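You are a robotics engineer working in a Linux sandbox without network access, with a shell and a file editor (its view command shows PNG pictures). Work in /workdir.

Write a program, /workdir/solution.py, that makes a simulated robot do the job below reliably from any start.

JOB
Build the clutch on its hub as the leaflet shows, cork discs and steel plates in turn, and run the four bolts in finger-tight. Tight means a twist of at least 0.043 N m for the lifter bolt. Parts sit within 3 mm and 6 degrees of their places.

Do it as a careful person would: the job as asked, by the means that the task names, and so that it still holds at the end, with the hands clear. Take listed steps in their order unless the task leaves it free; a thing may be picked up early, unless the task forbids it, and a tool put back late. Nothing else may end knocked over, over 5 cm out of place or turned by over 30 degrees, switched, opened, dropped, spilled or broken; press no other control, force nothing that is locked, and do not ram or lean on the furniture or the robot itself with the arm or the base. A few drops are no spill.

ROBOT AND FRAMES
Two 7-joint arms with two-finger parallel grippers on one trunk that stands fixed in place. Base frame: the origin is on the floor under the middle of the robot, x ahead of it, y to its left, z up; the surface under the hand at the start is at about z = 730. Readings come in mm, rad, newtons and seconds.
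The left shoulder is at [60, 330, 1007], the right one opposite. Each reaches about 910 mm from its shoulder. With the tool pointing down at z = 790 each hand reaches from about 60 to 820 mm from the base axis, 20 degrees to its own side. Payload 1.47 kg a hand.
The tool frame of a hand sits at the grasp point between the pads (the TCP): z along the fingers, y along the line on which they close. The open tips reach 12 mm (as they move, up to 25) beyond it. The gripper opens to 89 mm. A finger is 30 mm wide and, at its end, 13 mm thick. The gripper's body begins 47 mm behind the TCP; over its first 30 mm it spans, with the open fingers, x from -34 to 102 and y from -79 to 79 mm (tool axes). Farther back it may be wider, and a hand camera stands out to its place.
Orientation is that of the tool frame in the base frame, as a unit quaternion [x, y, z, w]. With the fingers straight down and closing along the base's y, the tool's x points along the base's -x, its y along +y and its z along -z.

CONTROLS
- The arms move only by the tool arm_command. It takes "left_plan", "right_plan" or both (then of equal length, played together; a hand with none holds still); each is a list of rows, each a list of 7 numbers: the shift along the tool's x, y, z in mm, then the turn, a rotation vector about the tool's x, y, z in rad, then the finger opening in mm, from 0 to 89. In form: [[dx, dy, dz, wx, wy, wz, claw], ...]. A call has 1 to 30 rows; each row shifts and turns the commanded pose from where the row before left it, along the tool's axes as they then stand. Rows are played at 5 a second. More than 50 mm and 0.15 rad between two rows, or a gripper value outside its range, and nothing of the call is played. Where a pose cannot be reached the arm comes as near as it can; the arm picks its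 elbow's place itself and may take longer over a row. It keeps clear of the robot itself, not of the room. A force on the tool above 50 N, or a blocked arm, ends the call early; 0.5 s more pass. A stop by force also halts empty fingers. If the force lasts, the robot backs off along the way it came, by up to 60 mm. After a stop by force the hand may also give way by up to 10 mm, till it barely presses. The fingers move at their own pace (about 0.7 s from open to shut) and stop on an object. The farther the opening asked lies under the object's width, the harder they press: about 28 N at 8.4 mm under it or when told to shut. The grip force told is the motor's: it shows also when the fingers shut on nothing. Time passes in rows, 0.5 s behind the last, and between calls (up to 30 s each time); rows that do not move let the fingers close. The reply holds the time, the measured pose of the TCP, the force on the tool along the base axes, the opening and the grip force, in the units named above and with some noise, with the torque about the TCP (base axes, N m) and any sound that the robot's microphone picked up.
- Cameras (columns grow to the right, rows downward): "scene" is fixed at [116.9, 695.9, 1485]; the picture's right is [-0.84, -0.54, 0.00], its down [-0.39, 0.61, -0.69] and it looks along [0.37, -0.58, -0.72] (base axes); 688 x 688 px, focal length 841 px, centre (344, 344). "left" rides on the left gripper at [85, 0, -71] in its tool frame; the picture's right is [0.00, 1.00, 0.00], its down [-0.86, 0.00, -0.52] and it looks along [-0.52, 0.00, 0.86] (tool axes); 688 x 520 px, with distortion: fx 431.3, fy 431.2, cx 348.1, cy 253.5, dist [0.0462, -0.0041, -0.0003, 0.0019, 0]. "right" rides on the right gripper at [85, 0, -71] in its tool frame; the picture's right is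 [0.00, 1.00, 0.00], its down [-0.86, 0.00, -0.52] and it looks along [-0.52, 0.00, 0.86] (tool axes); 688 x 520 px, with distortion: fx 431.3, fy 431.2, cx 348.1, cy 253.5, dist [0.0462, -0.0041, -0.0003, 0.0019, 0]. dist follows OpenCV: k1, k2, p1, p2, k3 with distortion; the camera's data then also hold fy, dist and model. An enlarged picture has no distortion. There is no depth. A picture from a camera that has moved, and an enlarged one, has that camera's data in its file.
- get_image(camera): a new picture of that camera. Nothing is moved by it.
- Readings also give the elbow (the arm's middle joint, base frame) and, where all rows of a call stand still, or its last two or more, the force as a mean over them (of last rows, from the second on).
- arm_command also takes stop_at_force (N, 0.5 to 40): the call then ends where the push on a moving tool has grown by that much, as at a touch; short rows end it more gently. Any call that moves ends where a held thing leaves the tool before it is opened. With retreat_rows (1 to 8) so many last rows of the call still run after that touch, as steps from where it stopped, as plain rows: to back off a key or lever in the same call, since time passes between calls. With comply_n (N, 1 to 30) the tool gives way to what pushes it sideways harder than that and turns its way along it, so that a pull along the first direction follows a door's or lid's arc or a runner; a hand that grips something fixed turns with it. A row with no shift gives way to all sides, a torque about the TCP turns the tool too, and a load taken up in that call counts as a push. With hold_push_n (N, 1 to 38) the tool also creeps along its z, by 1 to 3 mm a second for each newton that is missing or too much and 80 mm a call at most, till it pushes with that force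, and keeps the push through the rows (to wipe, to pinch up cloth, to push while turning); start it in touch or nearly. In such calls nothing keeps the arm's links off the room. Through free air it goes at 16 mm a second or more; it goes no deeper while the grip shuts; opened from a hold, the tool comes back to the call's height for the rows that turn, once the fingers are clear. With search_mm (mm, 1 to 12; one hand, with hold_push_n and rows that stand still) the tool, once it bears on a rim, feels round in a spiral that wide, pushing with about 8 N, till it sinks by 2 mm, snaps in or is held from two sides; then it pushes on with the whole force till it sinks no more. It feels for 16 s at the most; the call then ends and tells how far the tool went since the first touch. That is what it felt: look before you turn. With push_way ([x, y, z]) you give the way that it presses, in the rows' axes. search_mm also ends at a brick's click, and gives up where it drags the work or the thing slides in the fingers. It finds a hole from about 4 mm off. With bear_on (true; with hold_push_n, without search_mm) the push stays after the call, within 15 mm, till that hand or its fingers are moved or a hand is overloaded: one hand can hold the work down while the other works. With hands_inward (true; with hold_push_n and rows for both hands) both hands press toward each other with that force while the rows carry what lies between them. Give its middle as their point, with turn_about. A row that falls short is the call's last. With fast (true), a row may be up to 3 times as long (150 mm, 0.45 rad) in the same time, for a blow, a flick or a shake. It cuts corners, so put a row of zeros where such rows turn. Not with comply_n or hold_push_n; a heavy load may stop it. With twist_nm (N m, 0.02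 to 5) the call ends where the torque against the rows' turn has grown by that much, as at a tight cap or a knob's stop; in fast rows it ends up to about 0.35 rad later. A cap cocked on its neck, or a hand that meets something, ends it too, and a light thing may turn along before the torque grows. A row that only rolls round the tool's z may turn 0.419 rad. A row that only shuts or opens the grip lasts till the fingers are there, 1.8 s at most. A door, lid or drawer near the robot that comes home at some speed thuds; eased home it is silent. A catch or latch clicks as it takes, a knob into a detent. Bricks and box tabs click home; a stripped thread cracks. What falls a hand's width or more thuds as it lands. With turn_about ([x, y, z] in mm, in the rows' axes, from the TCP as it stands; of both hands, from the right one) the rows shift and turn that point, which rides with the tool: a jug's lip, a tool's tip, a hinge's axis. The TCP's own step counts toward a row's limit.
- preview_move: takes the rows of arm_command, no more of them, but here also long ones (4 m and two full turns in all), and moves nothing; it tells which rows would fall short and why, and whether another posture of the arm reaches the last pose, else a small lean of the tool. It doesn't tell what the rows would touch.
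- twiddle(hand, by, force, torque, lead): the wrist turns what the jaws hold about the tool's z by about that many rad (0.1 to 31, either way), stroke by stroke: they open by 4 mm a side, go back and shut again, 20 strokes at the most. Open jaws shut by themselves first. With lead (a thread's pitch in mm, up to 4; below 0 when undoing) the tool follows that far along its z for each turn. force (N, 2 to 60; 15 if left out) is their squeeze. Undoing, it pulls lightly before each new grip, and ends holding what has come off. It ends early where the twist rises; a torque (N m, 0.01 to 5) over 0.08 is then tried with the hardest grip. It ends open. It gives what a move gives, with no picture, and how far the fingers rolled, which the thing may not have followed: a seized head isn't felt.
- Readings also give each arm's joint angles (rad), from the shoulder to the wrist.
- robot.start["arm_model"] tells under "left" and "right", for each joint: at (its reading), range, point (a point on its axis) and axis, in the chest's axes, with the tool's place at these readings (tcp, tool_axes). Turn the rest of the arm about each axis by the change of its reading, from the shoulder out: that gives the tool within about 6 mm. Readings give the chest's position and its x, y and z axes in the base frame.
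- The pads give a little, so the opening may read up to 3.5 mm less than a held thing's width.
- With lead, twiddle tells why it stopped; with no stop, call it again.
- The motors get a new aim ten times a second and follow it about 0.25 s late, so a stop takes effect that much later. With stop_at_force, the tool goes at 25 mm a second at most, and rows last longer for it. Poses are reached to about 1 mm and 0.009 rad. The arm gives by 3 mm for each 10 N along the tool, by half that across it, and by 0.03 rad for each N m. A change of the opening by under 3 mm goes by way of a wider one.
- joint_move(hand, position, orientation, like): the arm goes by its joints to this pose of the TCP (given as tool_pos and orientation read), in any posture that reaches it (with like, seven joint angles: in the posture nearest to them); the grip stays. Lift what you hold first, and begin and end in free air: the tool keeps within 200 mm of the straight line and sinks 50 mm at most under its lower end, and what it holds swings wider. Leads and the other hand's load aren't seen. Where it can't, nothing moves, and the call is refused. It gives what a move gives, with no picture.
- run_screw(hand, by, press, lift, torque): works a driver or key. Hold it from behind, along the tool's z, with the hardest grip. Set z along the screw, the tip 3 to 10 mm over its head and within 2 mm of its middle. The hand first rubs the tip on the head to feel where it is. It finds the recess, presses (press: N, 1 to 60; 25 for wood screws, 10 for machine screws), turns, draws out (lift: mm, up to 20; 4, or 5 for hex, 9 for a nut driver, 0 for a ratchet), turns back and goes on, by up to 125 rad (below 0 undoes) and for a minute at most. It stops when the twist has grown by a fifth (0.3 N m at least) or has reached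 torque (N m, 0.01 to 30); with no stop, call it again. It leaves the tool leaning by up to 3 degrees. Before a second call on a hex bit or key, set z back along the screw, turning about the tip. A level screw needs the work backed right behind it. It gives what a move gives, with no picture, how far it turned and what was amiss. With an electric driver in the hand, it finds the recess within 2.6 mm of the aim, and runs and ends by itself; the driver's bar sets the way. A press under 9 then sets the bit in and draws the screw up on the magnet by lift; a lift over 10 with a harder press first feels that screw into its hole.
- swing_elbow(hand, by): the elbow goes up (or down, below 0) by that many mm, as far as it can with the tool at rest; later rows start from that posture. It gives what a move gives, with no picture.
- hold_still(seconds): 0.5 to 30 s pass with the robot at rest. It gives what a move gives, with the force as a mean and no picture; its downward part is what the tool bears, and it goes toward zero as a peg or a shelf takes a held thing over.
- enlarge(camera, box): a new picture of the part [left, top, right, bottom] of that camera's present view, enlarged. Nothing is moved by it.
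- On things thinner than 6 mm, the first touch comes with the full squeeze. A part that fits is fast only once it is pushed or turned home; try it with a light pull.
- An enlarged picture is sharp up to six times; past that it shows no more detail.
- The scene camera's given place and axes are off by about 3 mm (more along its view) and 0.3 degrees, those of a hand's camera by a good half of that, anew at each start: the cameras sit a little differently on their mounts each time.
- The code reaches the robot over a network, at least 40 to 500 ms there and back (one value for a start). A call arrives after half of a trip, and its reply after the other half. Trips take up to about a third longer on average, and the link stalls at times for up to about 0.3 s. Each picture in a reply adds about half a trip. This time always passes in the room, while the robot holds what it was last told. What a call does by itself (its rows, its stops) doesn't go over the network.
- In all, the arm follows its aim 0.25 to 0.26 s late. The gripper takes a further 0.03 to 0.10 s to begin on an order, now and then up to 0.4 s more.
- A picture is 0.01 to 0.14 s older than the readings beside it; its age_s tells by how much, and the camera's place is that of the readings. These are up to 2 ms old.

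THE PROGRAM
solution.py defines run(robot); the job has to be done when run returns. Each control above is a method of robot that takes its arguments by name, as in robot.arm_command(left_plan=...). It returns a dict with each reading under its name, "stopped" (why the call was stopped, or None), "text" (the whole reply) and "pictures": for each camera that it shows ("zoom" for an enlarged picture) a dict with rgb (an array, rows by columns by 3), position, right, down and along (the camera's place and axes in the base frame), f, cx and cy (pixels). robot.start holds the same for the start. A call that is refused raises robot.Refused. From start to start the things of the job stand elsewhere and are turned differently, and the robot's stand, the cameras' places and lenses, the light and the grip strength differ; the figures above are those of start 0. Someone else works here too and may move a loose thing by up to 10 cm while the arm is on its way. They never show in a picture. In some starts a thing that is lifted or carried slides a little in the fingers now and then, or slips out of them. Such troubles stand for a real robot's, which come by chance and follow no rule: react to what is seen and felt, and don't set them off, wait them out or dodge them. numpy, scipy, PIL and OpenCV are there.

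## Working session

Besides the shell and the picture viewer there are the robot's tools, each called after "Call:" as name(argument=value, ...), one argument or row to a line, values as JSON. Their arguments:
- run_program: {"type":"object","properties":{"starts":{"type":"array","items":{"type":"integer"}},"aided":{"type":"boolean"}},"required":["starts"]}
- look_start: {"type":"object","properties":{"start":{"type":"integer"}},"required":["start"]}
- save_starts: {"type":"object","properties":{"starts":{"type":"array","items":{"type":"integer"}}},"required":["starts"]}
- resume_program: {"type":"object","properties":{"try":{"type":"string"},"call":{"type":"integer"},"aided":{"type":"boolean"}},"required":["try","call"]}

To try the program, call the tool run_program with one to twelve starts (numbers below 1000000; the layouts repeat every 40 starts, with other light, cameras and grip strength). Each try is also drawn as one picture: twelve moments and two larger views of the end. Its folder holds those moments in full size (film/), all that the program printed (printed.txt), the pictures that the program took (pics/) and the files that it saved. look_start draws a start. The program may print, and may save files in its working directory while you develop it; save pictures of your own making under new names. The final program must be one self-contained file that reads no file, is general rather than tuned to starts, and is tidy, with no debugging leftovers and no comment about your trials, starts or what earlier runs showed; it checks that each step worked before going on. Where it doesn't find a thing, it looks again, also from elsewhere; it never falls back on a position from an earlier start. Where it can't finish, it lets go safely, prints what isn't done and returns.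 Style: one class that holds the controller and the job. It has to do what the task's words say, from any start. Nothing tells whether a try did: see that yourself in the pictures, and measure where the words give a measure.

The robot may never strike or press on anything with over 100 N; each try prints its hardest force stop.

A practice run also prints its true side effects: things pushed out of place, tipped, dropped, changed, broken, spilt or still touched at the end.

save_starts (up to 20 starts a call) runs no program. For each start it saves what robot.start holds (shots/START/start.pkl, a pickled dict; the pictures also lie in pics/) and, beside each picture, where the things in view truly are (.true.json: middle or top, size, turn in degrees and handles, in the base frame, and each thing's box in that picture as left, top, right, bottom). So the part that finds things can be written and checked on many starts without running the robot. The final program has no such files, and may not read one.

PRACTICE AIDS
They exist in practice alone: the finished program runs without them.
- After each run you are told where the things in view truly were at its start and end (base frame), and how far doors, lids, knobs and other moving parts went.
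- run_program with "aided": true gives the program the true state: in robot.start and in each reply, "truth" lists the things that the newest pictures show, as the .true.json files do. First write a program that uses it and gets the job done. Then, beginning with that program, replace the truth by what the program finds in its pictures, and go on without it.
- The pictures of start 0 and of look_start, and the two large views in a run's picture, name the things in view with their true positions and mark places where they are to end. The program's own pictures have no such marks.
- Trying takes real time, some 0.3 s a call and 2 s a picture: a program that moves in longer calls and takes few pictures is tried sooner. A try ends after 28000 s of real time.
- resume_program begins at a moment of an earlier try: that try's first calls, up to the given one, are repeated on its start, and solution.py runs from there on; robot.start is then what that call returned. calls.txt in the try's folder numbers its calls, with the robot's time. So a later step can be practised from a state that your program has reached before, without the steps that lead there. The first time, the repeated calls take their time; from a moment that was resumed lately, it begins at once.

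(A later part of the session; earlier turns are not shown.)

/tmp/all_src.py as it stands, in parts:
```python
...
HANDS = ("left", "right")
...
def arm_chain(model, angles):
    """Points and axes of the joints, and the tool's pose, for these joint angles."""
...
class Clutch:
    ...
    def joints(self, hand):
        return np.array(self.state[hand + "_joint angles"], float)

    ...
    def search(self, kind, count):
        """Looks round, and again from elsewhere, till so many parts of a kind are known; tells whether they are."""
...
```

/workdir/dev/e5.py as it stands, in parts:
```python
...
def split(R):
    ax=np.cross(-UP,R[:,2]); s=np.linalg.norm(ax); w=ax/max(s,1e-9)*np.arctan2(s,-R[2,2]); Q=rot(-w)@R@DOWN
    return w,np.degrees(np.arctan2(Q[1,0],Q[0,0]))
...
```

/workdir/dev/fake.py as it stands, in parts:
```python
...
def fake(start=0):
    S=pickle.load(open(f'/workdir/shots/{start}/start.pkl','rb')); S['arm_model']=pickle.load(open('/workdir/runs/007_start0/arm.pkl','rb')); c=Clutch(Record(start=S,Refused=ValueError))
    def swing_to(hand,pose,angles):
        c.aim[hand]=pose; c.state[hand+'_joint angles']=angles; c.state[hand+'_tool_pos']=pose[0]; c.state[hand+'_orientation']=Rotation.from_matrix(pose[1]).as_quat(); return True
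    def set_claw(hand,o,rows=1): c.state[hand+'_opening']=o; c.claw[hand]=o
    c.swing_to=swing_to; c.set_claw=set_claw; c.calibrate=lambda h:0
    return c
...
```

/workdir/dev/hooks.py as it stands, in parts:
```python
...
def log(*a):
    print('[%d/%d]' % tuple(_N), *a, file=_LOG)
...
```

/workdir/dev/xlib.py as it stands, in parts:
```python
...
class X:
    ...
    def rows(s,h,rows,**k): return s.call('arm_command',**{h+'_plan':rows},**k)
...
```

```bash
cd /workdir; for r in 063_start* ; do :; done; for d in runs/063_start* runs/064_start*; do echo "== $d"; grep -h "SHOVE\|  touched\|  in \[\|shoved" $d/log.txt | cut -c1-230 | sed 's/tilt.*rel/rel/' | head -16; done 2>&1 | head -150
```

```text
== runs/063_start20
== runs/063_start23
== runs/063_start71
[102/80] SHOVE left spring [470.2  -91.89 739.46] rel [40.01 33.05 12.46] way [-0.87  0.5   0.  ] 62.0 slope 38 bite 8 cost 8.0 blockers [('spring', [72.0, 92.0])]
[127/92] SHOVE left spring [470.78 -93.08 738.37] rel [40.61 31.77 11.37] way [-0.87  0.5   0.  ] 66.0 slope 38 bite 8 cost 6.1 blockers []
[132/92]   touched [ 6.13 10.26 -0.34] [-0.6, 0.0, 1.5]
[134/92]   in [ 0.13 -0.13  0.76] [0.4, 0.0, 0.7]
[135/92]   shoved [-57.02  32.87   0.76] [-0.3, 0.0, -0.6]
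[172/110] SHOVE right spring [400.66 -98.97 739.24] rel [-29.25  25.94  12.24] way [0.77 0.64 0.  ] 62.0 slope 32 bite 6 cost 4.8 blockers []
[177/110]   touched [-7.21  9.1   0.51] [0.3, -0.1, 1.0]
[179/110]   in [ 0.5  -0.09  1.61] [0.2, -0.3, 0.3]
[180/110]   shoved [48.   39.76  1.61] [-0.4, -0.6, 0.4]
== runs/063_start81
[126/103] SHOVE left spring [508.68  15.54 739.98] rel [-21.41  40.42  12.98] way [0.64 0.77 0.  ] 34.0 slope 38 bite 8 cost 2.2 blockers []
[132/103]   touched [-9.63  7.38 -0.44] [-2.0, 0.1, 2.6]
[135/103]   in [-3.28  2.94 -0.84] [-1.0, -0.3, -0.8]
[136/103]   shoved [18.58 28.99 -0.84] [-0.3, 0.9, 0.4]
[175/132] SHOVE right spring [524.58  17.75 739.41] rel [-5.43 42.56 12.41] way [0.94 0.34 0.  ] 42.0 slope 32 bite 10 cost 4.8 blockers [('spring', [-18.0, 97.0])]
[201/145] SHOVE right spring [524.58  17.75 739.41] rel [-5.39 42.55 12.41] way [0.94 0.34 0.  ] 42.0 slope 32 bite 10 cost 2.8 blockers []
[206/145]   touched [-3.74 11.59 -0.99] [-0.5, -0.1, 1.8]
[208/145]   in [0.37 0.31 0.11] [0.4, -0.5, 0.0]
[209/145]   shoved [39.83 14.67  0.11] [0.0, 0.5, -0.2]
[247/163] SHOVE left bolt [516.74 -60.37 740.38] rel [-12.8  -35.45  12.57] way [ 0.87 -0.5   0.  ] 50.0 slope 27 bite 8 cost 3.6 blockers []
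[253/163]   touched [-4.98 -9.63  0.07] [-0.2, 0.0, 2.0]
[255/163]   in [1.02 0.77 1.17] [0.4, -0.1, -0.8]
[256/163]   shoved [ 44.32 -24.23   1.17] [-1.2, -0.5, 0.8]
== runs/063_start83
[148/99] SHOVE right bolt [ 396.23 -111.82  737.89] rel [ 16.35 -37.29  10.09] way [0.94 0.34 0.  ] 50.0 slope 32 bite 8 cost 4.7 blockers []
[153/99]   touched [  3.6  -10.71  -1.09] [-0.2, 0.4, -0.6]
[155/99]   in [-0.51  0.56  0.01] [-0.6, 0.9, 0.5]
[156/99]   shoved [46.48 17.66  0.01] [-0.4, 0.2, -0.7]
== runs/063_start86
[125/91] SHOVE left bolt [501.06 -54.19 740.52] rel [-28.37 -28.75  12.71] way [ 0.64 -0.77  0.  ] 50.0 slope 32 bite 8 cost 5.2 blockers [('bolt', [-70.0, -92.0])]
[147/100] SHOVE left bolt [501.06 -54.19 740.52] rel [-28.33 -28.8   12.71] way [ 0.64 -0.77  0.  ] 50.0 slope 32 bite 8 cost 3.2 blockers []
[153/100]   touched [-9.62 -6.89 -0.29] [0.1, -0.4, 0.7]
[155/100]   in [-0.43  0.83  0.81] [-0.1, 0.3, -0.3]
[156/100]   shoved [ 31.71 -37.48   0.81] [0.1, -0.2, 1.4]
[185/120] SHOVE right bolt [527.74 -72.26 739.46] rel [  0.41 -46.51  11.34] way [ 0.98 -0.17  0.  ] 38.0 slope 45 bite 8 cost 7.3 blockers [('spring', [16.0, -37.0])]
[190/120]   touched [-0.63 -1.06 -1.24] [-0.9, -1.3, 2.9]
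[192/120]   in [-0.63 -1.06 -0.14] [0.9, 0.1, 1.2]
[193/120]   shoved [36.79 -7.66 -0.14] [-1.4, 0.2, 1.4]
[226/145] SHOVE left bolt [546.32 -86.01 740.15] rel [ 25.23 -65.28   5.53] way [ 0.87 -0.5   0.  ] 34.0 slope 38 bite 10 cost 4.0 blockers []
[231/145]   touched [ -3.63 -11.1   -0.74] [0.8, 0.2, 1.2]
[233/145]   in [ 2.37 -0.71  0.36] [0.2, -1.8, -1.2]
[234/145]   shoved [ 31.81 -17.71   0.36] [-0.5, -0.1, -0.1]
== runs/063_start87
[110/89] SHOVE right spring [499.65 -29.05 741.12] rel [19.88 45.97 14.12] way [ 0.98 -0.17  0.  ] 38.0 slope 45 bite 10 cost 4.0 blockers [('cork', [-70.0, 64.0])]
[134/100] SHOVE left spring [499.84 -27.54 740.61] rel [20.1  47.49 13.6 ] way [-0.64  0.77  0.  ] 26.0 slope 38 bite 10 cost 10.8 blockers [('spring', [78.0, 80.0]), ('bolt', [44.0, 9.0])]
[160/113] SHOVE left spring [498.9  -27.36 741.57] rel [19.22 47.65 14.56] way [-0.64  0.77  0.  ] 26.0 slope 38 bite 10 cost 8.8 blockers [('bolt', [44.0, 9.0])]
[165/113]   touched [10.56  9.43 -0.44] [-0.9, 0.3, 1.7]
[167/113]   in [1.37 1.72 0.66] [0.4, 0.0, -0.8]
[168/113]   shoved [-15.34  21.63   0.66] [0.5, -0.4, 0.3]
[207/133] SHOVE right bolt [524.15 -66.14 739.53] rel [44.27  8.74 11.73] way [0. 1. 0.] 38.0 slope 45 bite 6 cost 3.7 blockers []
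[224/143] SHOVE left bolt [524.15 -66.14 739.53] rel [44.08  8.78 11.73] way [ 0.64 -0.77  0.  ] 34.0 slope 27 bite 10 cost 7.3 blockers []
[230/143]   touched [ 9.4   7.5  -1.63] [-0.1, 0.5, -0.2]
[232/143]   in [ 0.21 -0.21 -0.53] [0.2, 0.2, 0.1]
[233/143]   shoved [ 22.06 -26.26  -0.53] [0.3, -0.4, -0.5]
[264/166] SHOVE right bolt [537.12 -86.15 746.91] rel [ 53.97 -20.71   7.07] way [0.87 0.5  0.  ] 22.0 slope 38 bite 10 cost 5.2 blockers [('steel', [28.0, -90.0])]
[285/179] SHOVE right bolt [537.37 -86.6  746.44] rel [ 54.22 -21.08   6.61] way [0.87 0.5  0.  ] 22.0 slope 38 bite 8 cost 5.2 blockers [('steel', [28.0, -90.0])]
== runs/063_start88
[122/100] SHOVE right bolt [ 448.17 -123.5   731.71] rel [62.24  3.11  2.15] way [0.64 0.77 0.  ] 22.0 slope 38 bite 8 cost 3.7 blockers [('spring', [81.0, -8.0])]
[152/114] SHOVE right bolt [ 447.52 -122.43  730.96] rel [61.54  4.01  1.38] way [0.64 0.77 0.  ] 22.0 slope 38 bite 8 cost 1.7 blockers []
[156/114]   touched [ 7.13 -6.98  0.46] [0.6, 0.3, -0.6]
[158/114]   in [-2.07  0.73  1.56] [-0.4, -0.1, -0.3]
[159/114]   shoved [12.08 17.59  1.56] [0.1, 0.0, -0.4]
== runs/063_start89
[107/86] SHOVE left bolt [375.74 -30.09 738.24] rel [-54.17  -5.22  10.44] way [-0. -1.  0.] 30.0 slope 38 bite 8 cost 2.4 blockers []
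[113/86]   touched [-11.73   0.47   0.06] [0.6, 0.3, -0.6]
[115/86]   in [0.27 0.47 1.16] [0.0, -0.2, 0.0]
[116/86]   shoved [  0.27 -29.53   1.16] [0.2, -1.0, 0.5]
[135/97] SHOVE left bolt [375.59 -47.54 740.16] rel [-52.94 -32.47   5.55] way [ 0.77 -0.64  0.  ] 54.0 slope 45 bite 8 cost 4.7 blockers [('steel', [-37.0, -97.0])]
[162/111] SHOVE left bolt [375.08 -48.91 740.22] rel [-53.44 -33.89   5.63] way [ 0.77 -0.64  0.  ] 50.0 slope 45 bite 10 cost 2.5 blockers []
[167/111]   touched [ 0.27  0.21 -1.14] [0.0, 0.0, 0.1]
[169/111]   in [ 0.27  0.21 -0.04] [-0.4, -1.1, 0.3]
[170/111]   shoved [ 38.57 -31.93  -0.04] [-0.7, -0.9, 0.2]
[191/124] SHOVE left bolt [410.27 -68.8  740.59] rel [-18.44 -53.71   5.88] way [ 0.5  -0.87  0.  ] 22.0 slope 32 bite 10 cost 3.6 blockers []
[197/124]   touched [-10.27  -4.94  -1.39] [-0.3, -0.6, 0.1]
[199/124]   in [ 0.12  1.06 -0.29] [0.3, 0.4, 1.6]
[200/124]   shoved [ 11.12 -17.99  -0.29] [-0.7, 0.0, 0.3]
[284/171] SHOVE right spring [407.91  14.72 740.96] rel [-21.86  39.48  13.96] way [0.77 0.64 0.  ] 42.0 slope 38 bite 8 cost 2.5 blockers []
[289/171]   touched [-6.58  8.87 -0.44] [0.0, -0.4, 1.7]
[291/171]   in [ 1.13 -0.32  0.66] [-0.4, 0.2, -0.5]
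== runs/063_start90
[97/74] SHOVE right spring [334.14 -86.54 740.22] rel [-46.04 -11.94  13.22] way [-0.17 -0.98  0.  ] 30.0 slope 38 bite 8 cost 2.9 blockers []
[102/74]   touched [-12.09   2.02  -0.14] [-0.8, -0.9, 1.4]
[104/74]   in [-0.27 -0.06  0.96] [-0.3, -0.3, 0.8]
[105/74]   shoved [ -5.48 -29.61   0.96] [0.5, 0.0, -0.1]
[147/94] SHOVE right spring [392.13 -36.45 739.33] rel [12.02 38.11 12.33] way [ 0.94 -0.34  0.  ] 58.0 slope 32 bite 8 cost 6.9 blockers [('cork', [-51.0, 145.0])]
[172/103] SHOVE right spring [392.13 -36.45 739.33] rel [12.03 38.07 12.33] way [ 0.94 -0.34  0.  ] 58.0 slope 32 bite 8 cost 4.9 blockers []
[177/103]   touched [ 4.63 11.14  0.21] [0.4, -1.3, 1.5]
[179/103]   in [ 0.53 -0.13  1.31] [0.6, 0.1, -1.0]
[180/103]   shoved [ 55.03 -19.97   1.31] [-1.0, -1.1, 0.9]
== runs/063_start91
[137/89] SHOVE right bolt [ 399.09 -114.98  739.46] rel [ 19.05 -40.21  11.66] way [0.98 0.17 0.  ] 38.0 slope 45 bite 4 cost 5.8 blockers []
[142/89]   touched [ 0.48  0.24 -0.44] [-0.5, 0.1, 2.7]
[144/89]   in [0.48 0.24 0.66] [-0.4, -0.7, -0.4]
[145/89]   shoved [37.9   6.84  0.66] [-0.6, -0.1, -0.5]
[176/112] SHOVE right bolt [ 419.22 -107.83  738.89] rel [ 39.97 -30.61  10.8 ] way [0.87 0.5  0.  ] 30.0 slope 38 bite 10 cost 5.5 blockers [('spring', [49.0, -85.0])]
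[199/122] SHOVE right bolt [ 419.37 -107.38  739.18] rel [ 40.07 -30.16  11.1 ] way [0.87 0.5  0.  ] 30.0 slope 38 bite 10 cost 3.5 blockers []
[204/122]   touched [ 6.22 -9.22  1.36] [0.5, -0.2, -0.6]
[206/122]   in [0.22 1.17 2.46] [-0.4, 0.9, -0.3]
[207/122]   shoved [26.2  16.17  2.46] [0.2, -0.1, -0.8]
== runs/063_start98
[108/85] SHOVE right bolt [ 402.66 -103.36  739.3 ] rel [ 22.6  -28.32  11.5 ] way [0.5  0.87 0.  ] 70.0 slope 23 bite 8 cost 8.0 blockers [('spring', [68.0, -83.0])]
[132/95] SHOVE right bolt [ 402.66 -103.36  739.3 ] rel [ 22.54 -28.2   11.5 ] way [0.87 0.5  0.  ] 50.0 slope 27 bite 6 cost 6.1 blockers []
[137/95]   touched [ 5.42 -9.72  0.67] [-0.5, -0.2, 0.4]
[140/95]   in [ 1.97 -3.62  2.07] [-0.6, -0.4, -0.2]
[141/95]   shoved [45.27 21.38  2.07] [0.4, 0.3, -0.4]
[205/143] SHOVE right bolt [ 388.38 -110.63  739.7 ] rel [  8.2  -35.42  11.9 ] way [ 0.98 -0.17  0.  ] 42.0 slope 23 bite 6 cost 6.6 blockers []
[210/143]   touched [ -1.44 -11.46  -2.01] [-0.4, 0.7, 0.5]
[212/143]   in [ 0.64  0.36 -0.91] [0.0, -0.1, 0.4]
[213/143]   shoved [42.   -6.94 -0.91] [0.5, -0.8, 0.0]
[243/165] SHOVE right bolt [ 424.73 -111.36  748.24] rel [ 44.21 -26.45   7.22] way [0.87 0.5  0.  ] 30.0 slope 38 bite 8 cost 3.5 blockers []
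[248/165]   touched [  5.37 -10.53  -0.64] [-0.1, -0.3, -1.1]
[250/165]   in [-0.63 -0.14  0.46] [0.2, -0.2, 0.3]
[251/165]   shoved [25.35 14.86  0.46] [-1.0, -1.1, -0.2]
== runs/064_start121
[441/219] SHOVE right spring [508.46  14.36 739.69] rel [-21.86  39.34  12.69] way [0.87 0.5  0.  ] 50.0 slope 38 bite 8 cost 2.8 blockers []
[446/219]   touched [-6.22 10.76 -3.94] [1.0, 0.5, 2.0]
[449/219]   in [-5.07  9.16 -2.04] [0.1, -0.1, 1.4]
[450/219]   shoved [38.23 34.16 -2.04] [-1.1, 1.1, 2.3]
[479/239] SHOVE right spring [517.37  13.05 738.29] rel [-12.82  37.96  11.29] way [0.77 0.64 0.  ] 42.0 slope 27 bite 8 cost 6.1 blockers []
[484/239]   touched [-8.97  9.49 -4.63] [-1.3, -0.2, 0.7]
[487/239]   in [-6.83  9.64 -3.73] [1.0, -1.4, 2.0]
[488/239]   shoved [25.34 36.64 -3.73] [-0.7, 0.0, 2.1]
[514/257] SHOVE left spring [530.83  18.08 738.76] rel [ 0.72 42.84 11.76] way [-0.87  0.5   0.  ] 42.0 slope 27 bite 8 cost 7.7 blockers [('bolt', [26.0, 98.0])]
[536/266] SHOVE left spring [530.83  18.08 738.76] rel [ 0.72 42.84 11.76] way [-0.87  0.5   0.  ] 42.0 slope 27 bite 8 cost 5.7 blockers []
[541/266]   touched [ 7.21 11.18 -3.43] [0.2, 0.7, 4.4]
[544/266]   in [ 7.26 10.38 -2.93] [-0.5, -2.2, 2.5]
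[545/266]   shoved [-29.11  31.38  -2.93] [-0.2, -0.5, 1.3]
[574/285] SHOVE right spring [527.    16.23 738.71] rel [-3.04 40.97 11.71] way [-0.87 -0.5   0.  ] 82.0 slope 27 bite 8 cost 8.9 blockers []
[579/285]   touched [-6.26  9.64 -5.33] [0.0, 1.1, 1.9]
[582/285]   in [-1.61  3.73 -2.83] [-0.2, -0.5, 1.5]
== runs/064_start122
== runs/064_start124
== runs/064_start126
[457/231] SHOVE right spring [544.48 -60.14 738.59] rel [ 14.74 -35.35  11.59] way [0.94 0.34 0.  ] 54.0 slope 27 bite 8 cost 7.1 blockers [('bolt', [-24.0, -60.0])]
[483/241] SHOVE right spring [544.48 -60.14 738.59] rel [ 14.74 -35.35  11.59] way [0.94 0.34 0.  ] 54.0 slope 27 bite 8 cost 5.1 blockers []
[488/241]   touched [  3.1  -12.06  -5.53] [0.0, -1.0, 1.9]
[491/241]   in [-0.58 -2.97 -2.33] [-1.0, 0.9, 1.5]
[492/241]   shoved [50.16 15.5  -2.33] [-0.4, 0.4, 1.7]
[799/365] SHOVE left bolt [500.33 -51.05 739.59] rel [-29.39 -26.28  11.79] way [ 0.77 -0.64  0.  ] 62.0 slope 27 bite 8 cost 3.9 blockers []
[805/365]   touched [ -8.07 -10.27  -4.93] [0.2, -1.5, 2.5]
[808/365]   in [ -7.84 -10.12  -2.03] [0.8, 0.0, 0.5]
[809/365]   shoved [ 39.66 -49.97  -2.03] [-0.4, 0.9, 1.6]
[830/377] SHOVE left bolt [502.01 -51.78 740.05] rel [-27.75 -26.98  12.25] way [ 0.77 -0.64  0.  ] 62.0 slope 27 bite 8 cost 6.9 blockers []
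[836/377]   touched [ -7.28 -10.3   -4.93] [1.5, -1.2, 2.0]
[839/377]   in [-4.55 -4.55 -2.23] [0.1, 0.1, 1.7]
[840/377]   shoved [ 42.95 -44.4   -2.23] [-0.9, -0.8, 3.1]
[876/398] SHOVE left bolt [501.33 -48.65 738.92] rel [-28.34 -23.93  11.12] way [-0.64  0.77  0.  ] 58.0 slope 27 bite 8 cost 7.2 blockers []
```

```bash
cd /workdir; awk '/def shove\(self/{p=1} /fetching/{p=0} p' runs/063_start71/solution.py; for d in runs/063_start*; do echo "== $d $(grep -h ' END ' $d/log.txt | cut -c1-200)"; done
```

```text
    def shove(self, thing, shove):
        """Pushes a thing with the side of a finger to where it can be gripped; the finger feels its way in."""
        hand, (position, axes), before = shove.hand, shove.start, middle(thing)
        landing = position - shove.inward + 3 * UP
        self.tried.append(shove.start)
        self.make_way_for(hand)
        self.set_claw(hand, shove.opening)
        if not self.travel(hand, (landing - DRAW_BACK * axes[:, 2], axes)):
            return
        if self.slide(hand, (landing, axes), 4, stop_at_force=4):
            self.press(hand, 2)
            log('  touched', self.aim[hand][0] - position, self.state[hand + '_force'])  #D
            self.shift(hand, max(1.1, position[2] - 4 - self.aim[hand][0][2]) * UP)
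            if not self.shift(hand, shove.inward, 1.5, stop_at_force=3):
                self.shift(hand, -1.5 * unit(shove.inward))
            log('  in', self.aim[hand][0] - position, self.state[hand + '_force'])  #D
            self.shift(hand, shove.length * shove.way, 3, stop_at_force=18)
            log('  shoved', self.aim[hand][0] - position, self.state[hand + '_force'])  #D
            thing.pose = (thing.pose[0] + shove.way * ((self.aim[hand][0] - position) @ shove.way - 5), thing.pose[1])
            self.shift(hand, -3 * shove.way - unit(shove.inward), 3)
            self.shift(hand, -shove.inward, 3)
        self.shift(hand, -DRAW_BACK * axes[:, 2], 6)
        thing.failures = 0
        if not self.look_at(thing) and self.lacks(thing.kind) and over_base(self.hub, before):
            self.peek_under(heading(before + middle(thing) - 2 * self.hub.pose[0]))

== runs/063_start20 [180/116] END 248.0 [('spring', 133, 0), ('spring', 85, 90), ('spring', 208, 0), ('bolt', 248, 0), ('bolt', 386, 0), ('spring', 101, 1), ('bolt', 165, 69), ('bolt', 247, 0)]
== runs/063_start23 [319/229] END 466.5 [('spring', 127, 2), ('spring', 264, 0), ('spring', 298, 2), ('spring', 287, 1), ('bolt', 197, 0), ('bolt', 69, 1), ('bolt', 191, 100)]
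== runs/063_start71 [193/118] END 274.5 [('spring', 76, 0), ('bolt', 123, 0), ('bolt', 102, 1), ('bolt', 254, 0), ('bolt', 147, 1), ('spring', 66, 0), ('spring', 172, 0), ('spring', 195, 0)]
== runs/063_start81 [286/185] END 475.9 [('spring', 95, 90), ('bolt', 99, 0), ('bolt', 115, 0), ('bolt', 121, 0), ('spring', 298, 4), ('spring', 195, 0), ('spring', 168, 1), ('bolt', 53, 92)]
== runs/063_start83 [341/226] END 388.2 [('spring', 107, 0), ('spring', 164, 1), ('spring', 278, 1), ('bolt', 102, 1), ('spring', 296, 2), ('bolt', 375, 0), ('bolt', 153, 72), ('bolt', 191, 72)]
== runs/063_start86 [311/183] END 465.9 [('spring', 87, 89), ('spring', 98, 13), ('spring', 238, 1), ('bolt', 238, 0), ('spring', 40, 1), ('bolt', 167, 0), ('bolt', 227, 0), ('bolt', 322, 71)]
== runs/063_start87 [299/187] END 445.8 [('spring', 116, 1), ('bolt', 287, 1), ('bolt', 135, 0), ('spring', 380, 0), ('bolt', 298, 0), ('spring', 173, 15), ('spring', 216, 0), ('bolt', 58, 100)]
== runs/063_start88 [208/154] END 367.8 [('spring', 139, 1), ('bolt', 92, 0), ('spring', 298, 1), ('spring', 232, 0), ('bolt', 185, 1), ('bolt', 49, 1), ('spring', 210, 90)]
== runs/063_start89 [393/225] END 550.9 [('spring', 87, 90), ('bolt', 97, 0), ('spring', 279, 0), ('bolt', 372, 0), ('spring', 63, 1), ('bolt', 169, 0), ('spring', 221, 0), ('bolt', 269, 0)]
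== runs/063_start90 [207/124] END 313.1 [('bolt', 120, 1), ('bolt', 87, 0), ('bolt', 131, 0), ('bolt', 189, 1), ('spring', 455, 0), ('spring', 334, 0), ('spring', 197, 3), ('spring', 72, 93)]
== runs/063_start91 [317/200] END 535.8 [('bolt', 104, 1), ('spring', 261, 1), ('spring', 292, 1), ('spring', 39, 1), ('bolt', 179, 1), ('spring', 201, 1), ('bolt', 224, 100)]
== runs/063_start98 [283/181] END 515.6 [('spring', 99, 0), ('spring', 160, 0), ('bolt', 255, 0), ('bolt', 122, 0), ('spring', 304, 2), ('bolt', 384, 0), ('spring', 158, 0), ('bolt', 180, 72)]
```

```bash
cd /workdir; grep -h -B1 "REFUSED" runs/064_start*/log.txt | cut -c1-260 | head -60; cd dev; timeout 100 python3 -u - <<'EOF'
from fake import *
c=fake()
for h in HANDS:
    m=c.arms[h]; p,w,t=arm_chain(m,c.joints(h)); print(h, m.shoulder); print(p.round()); print(t[0], t[0]-247*t[1][:,2]); print(np.degrees(m.limits).round())
EOF
```

```text
[729/332] travel right 2 [ 615.92 -277.25  781.63] [ 12.  29.   0. 113. -46.  38. 110.]
[730/332] REFUSED it found no way there; nothing moved
--
[495/230] travel left 1 [314.21 -98.07 818.43] [ 81.  34.  -0. 107. -55.  77.  53.]
[495/230] REFUSED it found no way there; nothing moved
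[496/230] REFUSED it found no way there; nothing moved
[497/230] REFUSED it found no way there; nothing moved
[498/230] REFUSED it found no way there; nothing moved
--
[499/230] travel left 1 [314.21 -98.07 818.43] [ 81.  34.  -0. 107. -55.  77.  53.]
[499/230] REFUSED it found no way there; nothing moved
[500/230] REFUSED it found no way there; nothing moved
[501/230] REFUSED it found no way there; nothing moved
[502/230] REFUSED it found no way there; nothing moved
--
[632/291] travel right 1 [ 313.96 -142.94  901.4 ] [ 26. -33.   0. 162.  29.  45. -84.]
[632/291] REFUSED it found no way there; nothing moved
[632/291] REFUSED it found no way there; nothing moved
[632/291] REFUSED it found no way there; nothing moved
[632/291] REFUSED it found no way there; nothing moved
--
[633/291] travel right 1 [ 313.96 -142.94  901.4 ] [ 26. -33.   0. 162.  29.  45. -84.]
[633/291] REFUSED it found no way there; nothing moved
[633/291] REFUSED it found no way there; nothing moved
[633/291] REFUSED it found no way there; nothing moved
[633/291] REFUSED it found no way there; nothing moved
--
[633/291] travel right 1 [ 339.82 -136.38  901.4 ] [  22.  -18.    0.  148.   27.   56. -114.]
[633/291] REFUSED it found no way there; nothing moved
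[633/291] REFUSED it found no way there; nothing moved
[633/291] REFUSED it found no way there; nothing moved
[633/291] REFUSED it found no way there; nothing moved
--
[634/291] travel right 1 [ 339.82 -136.38  901.4 ] [  22.  -18.    0.  148.   27.   56. -114.]
[634/291] REFUSED it found no way there; nothing moved
[634/291] REFUSED it found no way there; nothing moved
[634/291] REFUSED it found no way there; nothing moved
[634/291] REFUSED it found no way there; nothing moved
--
[634/291] travel right 1 [ 358.94 -117.77  901.4 ] [  25.   -5.    0.  134.   20.   66. -135.]
[634/291] REFUSED it found no way there; nothing moved
[634/291] REFUSED it found no way there; nothing moved
[634/291] REFUSED it found no way there; nothing moved
[634/291] REFUSED it found no way there; nothing moved
--
[635/291] travel right 1 [ 358.94 -117.77  901.4 ] [  25.   -5.    0.  134.   20.   66. -135.]
[635/291] REFUSED it found no way there; nothing moved
[635/291] REFUSED it found no way there; nothing moved
[635/291] REFUSED it found no way there; nothing moved
[635/291] REFUSED it found no way there; nothing moved
--
[635/291] travel right 2 [263.11 -90.73 901.4 ] [ 60. -35.  -0. 164. -28.  43.  79.]
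[635/291] REFUSED it found no way there; nothing moved
[635/291] REFUSED it found no way there; nothing moved
[635/291] REFUSED it found no way there; nothing moved
[635/291] REFUSED it found no way there; nothing moved
--
[636/291] travel right 2 [263.11 -90.73 901.4 ] [ 60. -35.  -0. 164. -28.  43.  79.]
[636/291] REFUSED it found no way there; nothing moved
[636/291] REFUSED it found no way there; nothing moved
left [  61.   330.2 1007.4]
[[  61.  330. 1007.]
 [  61.  330. 1007.]
 [ -44.  385. 1275.]
 [   2.  370. 1296.]
 [ 333.  253. 1303.]
 [ 333.  253. 1303.]
 [ 404.  227. 1206.]]
[ 403.98  227.42 1056.08] [ 403.96  227.12 1303.08]
[[-175.  175.]
 [-116.  118.]
 [-175.  175.]
 [  -3.  181.]
 [-175.  175.]
 [ -95.  178.]
 [-175.  175.]]
right [  61.  -329.8 1007.4]
[[  61. -330. 1007.]
 [  61. -330. 1007.]
 [  18. -389. 1291.]
 [  64. -366. 1303.]
 [ 370. -199. 1262.]
 [ 370. -199. 1262.]
 [ 436. -161. 1165.]]
[ 435.53 -160.66 1015.03] [ 435.78 -160.53 1262.03]
[[-175.  175.]
 [-116.  118.]
 [-175.  175.]
 [  -3.  181.]
 [-175.  175.]
 [ -95.  178.]
 [-175.  175.]]
```

```bash
cd /workdir; grep -m5 joint_move runs/064_start130/calls.txt | cut -c1-400; for d in runs/05[5-9]* runs/06*; do grep -h -B1 "REFUSED" $d/log.txt 2>/dev/null | grep travel | sed "s|^|$d |" | cut -c1-150 | awk '!s[$5$6$7$8$9]++' | head -5; done
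```

```text
1 3.5 s joint_move
5 9.4 s joint_move
9 13.2 s joint_move
10 15.0 s joint_move
13 18.5 s joint_move
runs/055_start0 [179/115] travel left 4 [425.03 -74.14 833.19] [ 57.  18.  -0. 126. -79.  37. 124.]
runs/055_start0 [231/133] travel left 4 [479.58 -18.14 832.28] [  30.   19.    0.  125.   78.   38. -124.]
runs/055_start0 [622/290] travel left 2 [334.67  50.86 787.86] [ 50.   6.   0. 145. -29.  32. 114.]
runs/055_start22 [261/160] travel right 4 [429.45 -68.22 832.2 ] [ 49.  33.  -0.  99. -27.  86. 150.]
runs/055_start22 [319/185] travel right 2 [503.31 329.35 782.19] [ 56.  68.   0.  50.   4.  40. -14.]
runs/055_start22 [339/192] travel right 2 [490.66 316.49 783.38] [ 55.  57.   0.  78. -32.   9.  31.]
runs/055_start22 [358/198] travel right 2 [474.51 307.29 785.97] [ 62.  63.  -0.  57. -29.  48.  55.]
runs/058_start50 [243/162] travel right 0 [ 433.07 -202.94  864.25] [ 22.  28.   0.  99.  -5.  96. 138.]
runs/058_start50 [248/162] travel left 0 [ 257.32 -276.11  878.04] [ 83.  42.  -0.  75. -36.  73.  95.]
runs/058_start50 [249/162] travel left 0 [ 252.95 -222.02  875.9 ] [ 78.  19.   0. 115. -53.  39.  88.]
runs/058_start50 [250/162] travel left 0 [ 263.37 -249.81  884.17] [ 79.  28.   0.  97. -37.  53.  69.]
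runs/058_start50 [251/162] travel left 0 [ 246.55 -248.89  874.18] [ 84.  30.   0.  98. -45.  57. 111.]
runs/060_start41 [199/130] travel right 2 [540.12  19.98 834.03] [ 43.  26.   0. 110. -47.  38.  97.]
runs/060_start60 [450/209] travel left 0 [ 245.93 -136.91  891.05] [ 83.  14.   0. 118. -47.  61.  76.]
runs/060_start60 [589/268] travel left 1 [ 220.1  -165.78  783.41] [ 78.  23.   0. 124. -58.  32. 113.]
runs/060_start60 [603/271] travel left 1 [ 221.75 -167.34  782.89] [ 82.  29.   0. 112. -40.  51. 126.]
runs/060_start60 [617/274] travel left 1 [ 221.16 -169.01  781.43] [ 82.  38.  -0.  96. -26.  68. 141.]
runs/063_start86 [295/177] travel right 2 [ 480.86 -354.65  778.26] [  2.  38.  -9. 162.  -7. -75.   4.]
runs/064_start122 [729/332] travel right 2 [ 615.92 -277.25  781.63] [ 12.  29.   0. 113. -46.  38. 110.]
runs/064_start130 [495/230] travel left 1 [314.21 -98.07 818.43] [ 81.  34.  -0. 107. -55.  77.  53.]
runs/064_start130 [632/291] travel right 1 [ 313.96 -142.94  901.4 ] [ 26. -33.   0. 162.  29.  45. -84.]
runs/064_start130 [633/291] travel right 1 [ 339.82 -136.38  901.4 ] [  22.  -18.    0.  148.   27.   56. -114.]
runs/064_start130 [634/291] travel right 1 [ 358.94 -117.77  901.4 ] [  25.   -5.    0.  134.   20.   66. -135.]
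runs/064_start130 [635/291] travel right 2 [263.11 -90.73 901.4 ] [ 60. -35.  -0. 164. -28.  43.  79.]
runs/064_start146 [704/296] travel right 2 [ 370.51 -281.74  782.17] [ 13.  -7.  -0. 162. -42.  25. 112.]
runs/064_start149 [360/185] travel left 2 [344.82 169.36 780.77] [  15.    3.   -0.  151.   44.   44. -142.]
runs/064_start149 [838/372] travel right 1 [267.63  19.05 816.86] [ 83.  35.  -0. 109. -41.  90.  64.]
runs/064_start149 [841/372] travel right 0 [267.63  19.05 816.86] [ 83.  35.  -0. 109. -41.  90.  64.]
runs/064_start149 [880/386] travel right 1 [299.11  53.24 816.86] [ 82.  36.  -0. 108. -49.  85.  59.]
runs/064_start149 [883/386] travel right 0 [299.11  53.24 816.86] [ 82.  36.  -0. 108. -49.  85.  59.]
```

```bash
cd /workdir/dev; timeout 200 python3 -u - <<'EOF'
from fake import *
import re,glob
c=fake(); rows=[]
for d in sorted(glob.glob('/workdir/runs/05[6-9]_*')+glob.glob('/workdir/runs/06*')):
    try: L=open(d+'/log.txt').read().split('\n')
    except: continue
    for i,l in enumerate(L):
        m=re.search(r'travel (\w+) (\d) \[(.*?)\] \[(.*?)\]',l)
        if not m: continue
        q=np.radians(np.array(m[4].split(),float)); ref='REFUSED' in L[i+1]; nref=sum('REFUSED' in x for x in L[i+1:i+5])
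        p,w,t=arm_chain(c.arms[m[1]],q); s=1 if m[1]=='left' else -1
        rows.append((d[-13:],m[1],nref if ref else 0,np.degrees(q).round(),p[3]*[1,s,1],p[4]*[1,s,1],p[6]*[1,s,1],t[0]*[1,s,1]))
print(len(rows))
seen=set()
for r in sorted(rows,key=lambda r:-r[3][0]):
    if r[3][0]>68 and tuple(r[3]) not in seen:
        seen.add(tuple(r[3]))
        print(r[0],r[1][0],'REF%d'%r[2] if r[2] else 'ok  ',r[3][[0,1,3,4,5]].astype(int),'elb',r[4].round().astype(int),'w',r[5].round().astype(int),r[6].round().astype(int),'tcp',r[7].round().astype(int))
EOF
```

```text
5377
/064_start149 l REF4 [ 89  32 117 -54  84] elb [  65  130 1228] w [  69 -112  974] [ 140 -111  874] tcp [260 -42 815]
/064_start149 r ok   [ 88   1 149 -62  56] elb [  63  272 1299] w [  71   34 1042] [106  -8 931] tcp [216   4 829]
/064_start149 r ok   [ 88   0 150 -63  56] elb [  63  277 1300] w [  71   39 1043] [106  -3 932] tcp [217   7 832]
/064_start149 r ok   [ 87   2 147 -59  57] elb [  64  267 1298] w [  77   25 1045] [113 -16 934] tcp [220   3 831]
/064_start149 l ok   [ 87  24 125 -59  71] elb [  70  163 1254] w [  82  -79 1000] [ 141 -100  894] tcp [260 -56 814]
/064_start149 r ok   [ 86  20 123 -44  72] elb [  71  181 1265] w [  90  -87 1038] [ 139 -105  926] tcp [234 -45 828]
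/064_start149 r ok   [ 85   5 141 -55  58] elb [  68  252 1295] w [  90   -3 1054] [128 -44 945] tcp [231 -19 838]
/064_start149 r ok   [ 85   5 141 -55  59] elb [  68  252 1295] w [  90   -3 1054] [130 -43 945] tcp [233 -16 839]
/064_start149 r ok   [ 85  20 123 -44  72] elb [  74  181 1265] w [  97  -86 1038] [ 147 -104  926] tcp [241 -42 828]
s/058_start50 l REF4 [ 84  30  98 -45  57] elb [  81  139 1235] w [ 114 -177 1085] [ 150 -248  991] tcp [ 239 -248  871]
s/058_start50 l REF4 [ 83  42  75 -36  73] elb [  90   97 1190] w [ 131 -241 1104] [ 180 -300 1007] tcp [ 262 -276  884]
s/060_start60 l REF4 [ 83  14 118 -47  61] elb [  76  209 1279] w [ 113  -95 1107] [ 156 -152 1007] tcp [ 250 -135  892]
/064_start149 r REF4 [ 83  35 109 -41  90] elb [  87  120 1217] w [ 119 -142  986] [ 180 -120  881] tcp [267 -17 815]
/064_start149 r REF4 [ 83  34 109 -41  90] elb [  86  124 1221] w [ 119 -142  994] [ 181 -122  889] tcp [267 -20 821]
s/060_start60 l REF4 [ 82  29 112 -40  51] elb [  87  144 1238] w [ 126 -129 1021] [ 151 -185  914] tcp [ 224 -165  785]
s/060_start60 l REF4 [ 82  38  96 -26  68] elb [  92  111 1206] w [ 134 -187 1024] [ 166 -221  910] tcp [ 220 -167  781]
/064_start146 r ok   [ 82 -20 152 -30  49] elb [  54  380 1301] w [  97   77 1129] [ 119    3 1033] tcp [176   3 895]
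/064_start149 r REF4 [ 82  36 108 -49  85] elb [  91  117 1214] w [ 128 -144  982] [ 195 -137  879] tcp [297 -50 811]
/064_start130 l REF4 [ 81  34 107 -55  77] elb [  93  125 1221] w [ 137 -147 1004] [ 203 -163  901] tcp [ 314 -101  822]
/064_start146 l ok   [ 81  -2 139 -50  57] elb [  68  288 1302] w [ 113    2 1104] [ 153  -53 1002] tcp [247 -35 887]
/064_start149 l ok   [ 81  -3 139 -49  57] elb [  67  294 1303] w [ 113    4 1110] [ 152  -53 1008] tcp [245 -36 892]
/064_start149 r ok   [ 81  -7 153 -57  50] elb [  64  314 1305] w [ 104   61 1064] [133   9 956] tcp [229  22 842]
s/058_start50 l REF4 [ 80  27  98 -37  53] elb [  92  153 1245] w [ 149 -167 1112] [ 182 -245 1023] tcp [ 256 -252  893]
/064_start146 r ok   [ 80 -12 149 -50  56] elb [  59  339 1305] w [ 110   53 1107] [ 149   -3 1005] tcp [243  15 889]
/064_start149 r ok   [ 80 -12 148 -50  56] elb [  59  339 1305] w [ 110   50 1112] [ 150   -8 1011] tcp [244   8 895]
s/058_start50 l REF4 [ 79  28  97 -37  53] elb [  96  150 1241] w [ 158 -169 1108] [ 193 -247 1019] tcp [ 267 -252  889]
/064_start149 l ok   [ 79 -24 156 -30  48] elb [  47  400 1296] w [ 106   99 1125] [ 131   25 1030] tcp [188  26 891]
/064_start149 l ok   [ 79 -23 155 -30  48] elb [  48  395 1298] w [ 107   94 1126] [ 132   20 1031] tcp [189  21 892]
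s/058_start50 l REF4 [ 78  19 115 -53  39] elb [  91  188 1267] w [ 154 -105 1085] [ 173 -191  999] tcp [ 256 -219  877]
s/060_start60 l REF4 [ 78  23 124 -58  32] elb [  95  171 1257] w [ 147  -75 1012] [ 151 -148  913] tcp [ 224 -168  783]
/064_start130 r ok   [ 78  14 143 -72  68] elb [  86  211 1279] w [129  10 994] [191  -2 888] tcp [317  43 820]
/064_start149 r ok   [ 78 -21 152 -25  59] elb [  49  385 1300] w [ 114   82 1134] [ 145   26 1028] tcp [194  55 890]
/064_start149 r ok   [ 78 -29 135 -23  70] elb [  41  424 1289] w [ 114   81 1269] [ 156    4 1183] tcp [ 213    2 1044]
/064_start130 l REF4 [ 77  77  35 -45 118] elb [ 128   41 1022] w [ 206 -297  966] [ 287 -266  878] tcp [ 355 -147  818]
/064_start149 r ok   [ 77 -28 135 -23  70] elb [  40  419 1291] w [ 119   77 1265] [ 163    3 1177] tcp [ 219    4 1038]
/064_start149 r ok   [ 77 -29 135 -23  70] elb [  39  423 1289] w [ 118   82 1269] [ 162    6 1183] tcp [ 219    5 1044]
/064_start149 l ok   [ 77 -30 137 -23  70] elb [  38  429 1287] w [ 117   87 1261] [ 160   13 1173] tcp [ 216   14 1035]
s/060_start53 l ok   [ 76  67  53 -48 104] elb [ 131   49 1074] w [ 212 -277  969] [ 295 -262  879] tcp [ 380 -159  813]
s/060_start60 l ok   [ 76  15 134 -56  36] elb [  92  207 1277] w [ 150  -28 1023] [163 -93 919] tcp [238 -95 790]
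/064_start130 l ok   [ 76  48  79 -34  95] elb [ 122   85 1164] w [ 200 -226 1020] [ 256 -214  911] tcp [ 317 -111  820]
/064_start130 l ok   [ 76  56  68 -37 102] elb [ 127   66 1128] w [ 206 -251 1000] [ 270 -231  897] tcp [ 333 -121  817]
/064_start130 l ok   [ 76  45  86 -46  82] elb [ 120   93 1177] w [ 195 -207 1011] [ 261 -219  908] tcp [ 352 -143  817]
/064_start130 r REF4 [ 76   1 149 -60  57] elb [  75  274 1299] w [ 133   43 1042] [176  11 931] tcp [278  51 829]
/064_start149 l ok   [76 57 71 15 28] elb [ 127   64 1123] w [ 204 -244  973] [ 236 -348  915] tcp [ 233 -413  780]
/064_start149 l ok   [ 76   4 150 -58  43] elb [  79  260 1296] w [ 132   46 1022] [152   1 909] tcp [236  23 787]
s/058_start50 l ok   [ 75  54  71 -41  60] elb [ 130   71 1137] w [ 214 -242 1004] [ 263 -306  910] tcp [ 346 -289  787]
s/058_start56 r ok   [ 75 -16 163 -68  41] elb [  53  359 1303] w [ 118  116 1059] [141  55 954] tcp [237  49 839]
s/058_start57 r ok   [ 75 -11 165 -81  49] elb [  60  334 1305] w [ 117  122 1031] [152  80 921] tcp [267  82 825]
s/058_start62 r ok   [ 75 -12 166 -81  49] elb [  59  339 1305] w [ 115  127 1031] [151  85 921] tcp [265  87 825]
s/060_start60 l ok   [ 75  23 116   0  41] elb [ 103  173 1257] w [ 176 -101 1049] [ 196 -174  952] tcp [ 196 -174  802]
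s/062_start91 r ok   [ 75 -12 165 -81  49] elb [  59  339 1305] w [ 117  122 1035] [152  78 926] tcp [268  79 830]
/064_start130 l ok   [ 75  30 108 -42  71] elb [ 111  145 1235] w [ 185 -132 1032] [ 237 -152  922] tcp [316 -83 815]
/064_start130 l ok   [ 75  55  66 -28 104] elb [ 131   69 1132] w [ 217 -253 1022] [ 266 -231  911] tcp [ 307 -120  820]
/064_start142 r ok   [ 75 -12 165 -81  49] elb [  59  339 1305] w [ 117  122 1035] [152  78 926] tcp [268  79 830]
/064_start146 r ok   [ 75 -17 163 -68  41] elb [  52  364 1303] w [ 118  117 1062] [141  54 959] tcp [237  46 845]
/064_start149 r ok   [ 75 -17 163 -69  40] elb [  52  364 1303] w [ 118  117 1062] [139  53 959] tcp [235  42 845]
/064_start149 l ok   [75 56 74 20 25] elb [ 131   67 1128] w [ 212 -234  967] [ 250 -337  910] tcp [ 246 -406  777]
/064_start149 r ok   [ 75  28 104 -27  81] elb [ 109  152 1241] w [ 188 -144 1070] [ 229 -150  954] tcp [276 -65 840]
/064_start149 r REF4 [ 75 -20 151 -30  47] elb [  48  379 1301] w [ 128   80 1135] [ 158    4 1042] tcp [215   4 904]
/064_start149 l ok   [ 75 -28 158 -30  47] elb [  37  418 1291] w [ 118  117 1130] [ 149   39 1039] tcp [206  37 901]
s/058_start50 l ok   [ 74  32  91 -23  43] elb [ 116  138 1228] w [ 207 -179 1107] [ 238 -271 1031] tcp [ 287 -299  893]
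s/060_start60 l ok   [ 74  23  97 -24  72] elb [ 106  174 1257] w [ 198 -149 1152] [ 241 -196 1047] tcp [ 290 -156  911]
s/060_start60 r ok   [ 74 -11 154 -42  58] elb [  60  334 1305] w [ 134   76 1078] [173  41 967] tcp [247  91 847]
s/063_start98 r ok   [ 74 -11 165 -81  49] elb [  60  334 1305] w [ 120  123 1031] [156  81 921] tcp [271  86 825]
/064_start130 l ok   [ 74   5 145 -90  40] elb [  82  255 1295] w [ 148   26 1037] [169 -32 930] tcp [277 -60 831]
/064_start130 l ok   [ 74   5 145 -90  40] elb [  82  255 1295] w [ 148   26 1037] [169 -32 930] tcp [277 -60 831]
/064_start146 r ok   [ 74  10 119 -30  75] elb [  89  231 1287] w [ 176  -72 1132] [ 222  -96 1020] tcp [278 -29 898]
/064_start149 r ok   [ 74 -19 151 -30  47] elb [  48  374 1301] w [ 133   79 1130] [ 164    6 1036] tcp [220   9 897]
/064_start149 l ok   [ 74 -21 153 -30  46] elb [  46  384 1300] w [ 130   90 1128] [ 160   14 1036] tcp [216  15 897]
/064_start149 r ok   [ 74 -11 154 -56  42] elb [  60  334 1305] w [ 134   76 1078] [160  11 977] tcp [246  12 855]
s/062_start89 r ok   [ 73  23 118 -50  68] elb [ 109  174 1257] w [ 189  -90 1039] [ 245 -111  931] tcp [337 -47 832]
s/063_start89 l ok   [ 73  31 112 -60  72] elb [ 118  143 1232] w [ 197 -113 1005] [ 264 -129  902] tcp [373 -65 822]
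/064_start130 r REF4 [ 73  15 128 -42  69] elb [  98  209 1277] w [ 176  -48 1050] [225 -60 937] tcp [299  16 832]
/064_start149 r ok   [ 73  51  80 -34 104] elb [ 137   80 1151] w [ 228 -215  985] [ 281 -175  881] tcp [328 -49 814]
/064_start149 r ok   [ 73  51  80 -33 104] elb [ 137   80 1151] w [ 228 -215  985] [ 279 -175  881] tcp [324 -49 812]
s/058_start45 l ok   [ 72  42  92 -13  44] elb [ 134  107 1190] w [ 226 -179 1008] [ 254 -254  914] tcp [ 278 -253  766]
s/058_start50 l ok   [72 35 96  0 49] elb [ 126  129 1217] w [ 222 -165 1051] [ 245 -237  954] tcp [ 245 -237  804]
s/060_start60 l ok   [ 72  21 128 -69  21] elb [ 109  184 1262] w [ 184  -47 1008] [ 174 -126  914] tcp [ 238 -163  784]
s/060_start60 r ok   [ 72  12 129 -32  73] elb [  96  223 1283] w [ 181  -39 1066] [222 -44 950] tcp [273  43 839]
/064_start130 l ok   [ 72  33 106 -11  39] elb [ 124  137 1225] w [ 211 -133 1017] [ 236 -208  923] tcp [ 255 -209  774]
/064_start149 l ok   [ 72 -19 151 -31  45] elb [  47  374 1302] w [ 142   82 1130] [ 174    6 1039] tcp [232   6 900]
s/058_start50 l ok   [ 71  13 125 -50  22] elb [  99  220 1281] w [ 192  -52 1078] [ 199 -150 1005] tcp [ 261 -199  878]
s/060_start49 r ok   [ 71  37 106 -50  85] elb [ 132  123 1210] w [ 219 -130  983] [ 286 -112  881] tcp [372 -10 813]
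s/060_start53 l ok   [ 71  18 114 -51  54] elb [ 107  197 1270] w [ 206  -92 1098] [ 255 -154 1003] tcp [ 349 -137  888]
s/062_start90 r ok   [ 71   0 145 -52  54] elb [  78  280 1300] w [ 163   34 1064] [204  -5 955] tcp [291  36 840]
s/063_start90 r ok   [ 71   0 146 -53  54] elb [  78  280 1300] w [ 161   38 1060] [203   0 950] tcp [291  42 836]
/064_start130 l ok   [71 42 91 -7 40] elb [ 138  108 1190] w [ 236 -179 1013] [ 265 -261  926] tcp [ 282 -275  778]
/064_start146 r ok   [ 71  24 106 -23  79] elb [ 115  172 1254] w [ 217 -123 1093] [ 255 -135  976] tcp [288 -55 854]
/064_start149 r ok   [ 71  24 106 -23  78] elb [ 115  172 1254] w [ 217 -123 1093] [ 255 -138  976] tcp [288 -60 853]
/064_start149 l ok   [71 61 60 26 50] elb [ 153   64 1104] w [ 261 -251  994] [ 281 -342  912] tcp [ 243 -386  774]
/064_start149 l ok   [71 51 74  0 55] elb [ 146   84 1151] w [ 252 -224 1018] [ 276 -295  921] tcp [ 276 -295  771]
s/058_start50 l ok   [ 70  38 103 -74  21] elb [ 137  122 1206] w [ 231 -137  989] [ 226 -226  903] tcp [ 301 -280  785]
s/058_start56 r ok   [ 70  24 106 -23  79] elb [ 118  173 1254] w [ 225 -121 1093] [ 263 -132  976] tcp [294 -51 854]
s/060_start49 r ok   [ 70   6 132 -56  60] elb [  89  252 1293] w [ 187  -18 1091] [243 -58 989] tcp [343 -18 884]
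/064_start130 r REF4 [ 70 -11 160 -69  46] elb [  59  334 1305] w [ 143  106 1051] [177  57 944] tcp [279  72 835]
/064_start146 l ok   [ 70  58  73 -68  53] elb [ 156   71 1118] w [ 261 -220  952] [ 317 -287  865] tcp [ 434 -286  772]
s/058_start50 l ok   [69 43 90 -6 41] elb [ 146  108 1186] w [ 255 -175 1009] [ 286 -255  920] tcp [ 302 -267  772]
s/060_start43 l ok   [ 69  51  68 -19  85] elb [ 154   87 1151] w [ 275 -228 1053] [ 314 -248  937] tcp [ 339 -177  808]
s/060_start43 l ok   [ 69  48  73 -23  79] elb [ 152   94 1164] w [ 271 -217 1054] [ 315 -245  943] tcp [ 353 -182  812]
s/060_start60 l ok   [ 69   3 125 -25  44] elb [  85  267 1297] w [ 199  -30 1147] [ 236 -111 1063] tcp [ 287 -120  922]
s/060_start60 r ok   [ 69  40  92 -13  51] elb [ 143  116 1198] w [ 253 -170 1027] [ 284 -234  926] tcp [ 306 -219  779]
s/060_start63 l ok   [ 69  14 137 -78  52] elb [ 105  216 1279] w [ 188   -2 1017] [234 -41 909] tcp [350 -21 817]
s/063_start83 r ok   [ 69   1 141 -45  56] elb [  82  276 1299] w [ 179   22 1077] [222 -16 968] tcp [298  32 848]
s/063_start90 r ok   [ 69   2 153 -80  52] elb [  83  271 1298] w [ 161   71 1021] [204  38 910] tcp [320  61 818]
/064_start130 r REF4 [ 69  -6 151 -56  49] elb [  69  310 1304] w [ 162   67 1068] [201  19 962] tcp [290  48 845]
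/064_start149 l ok   [69 65 56 18 32] elb [ 164   62 1084] w [ 284 -250  974] [ 327 -352  921] tcp [ 329 -426  791]
```

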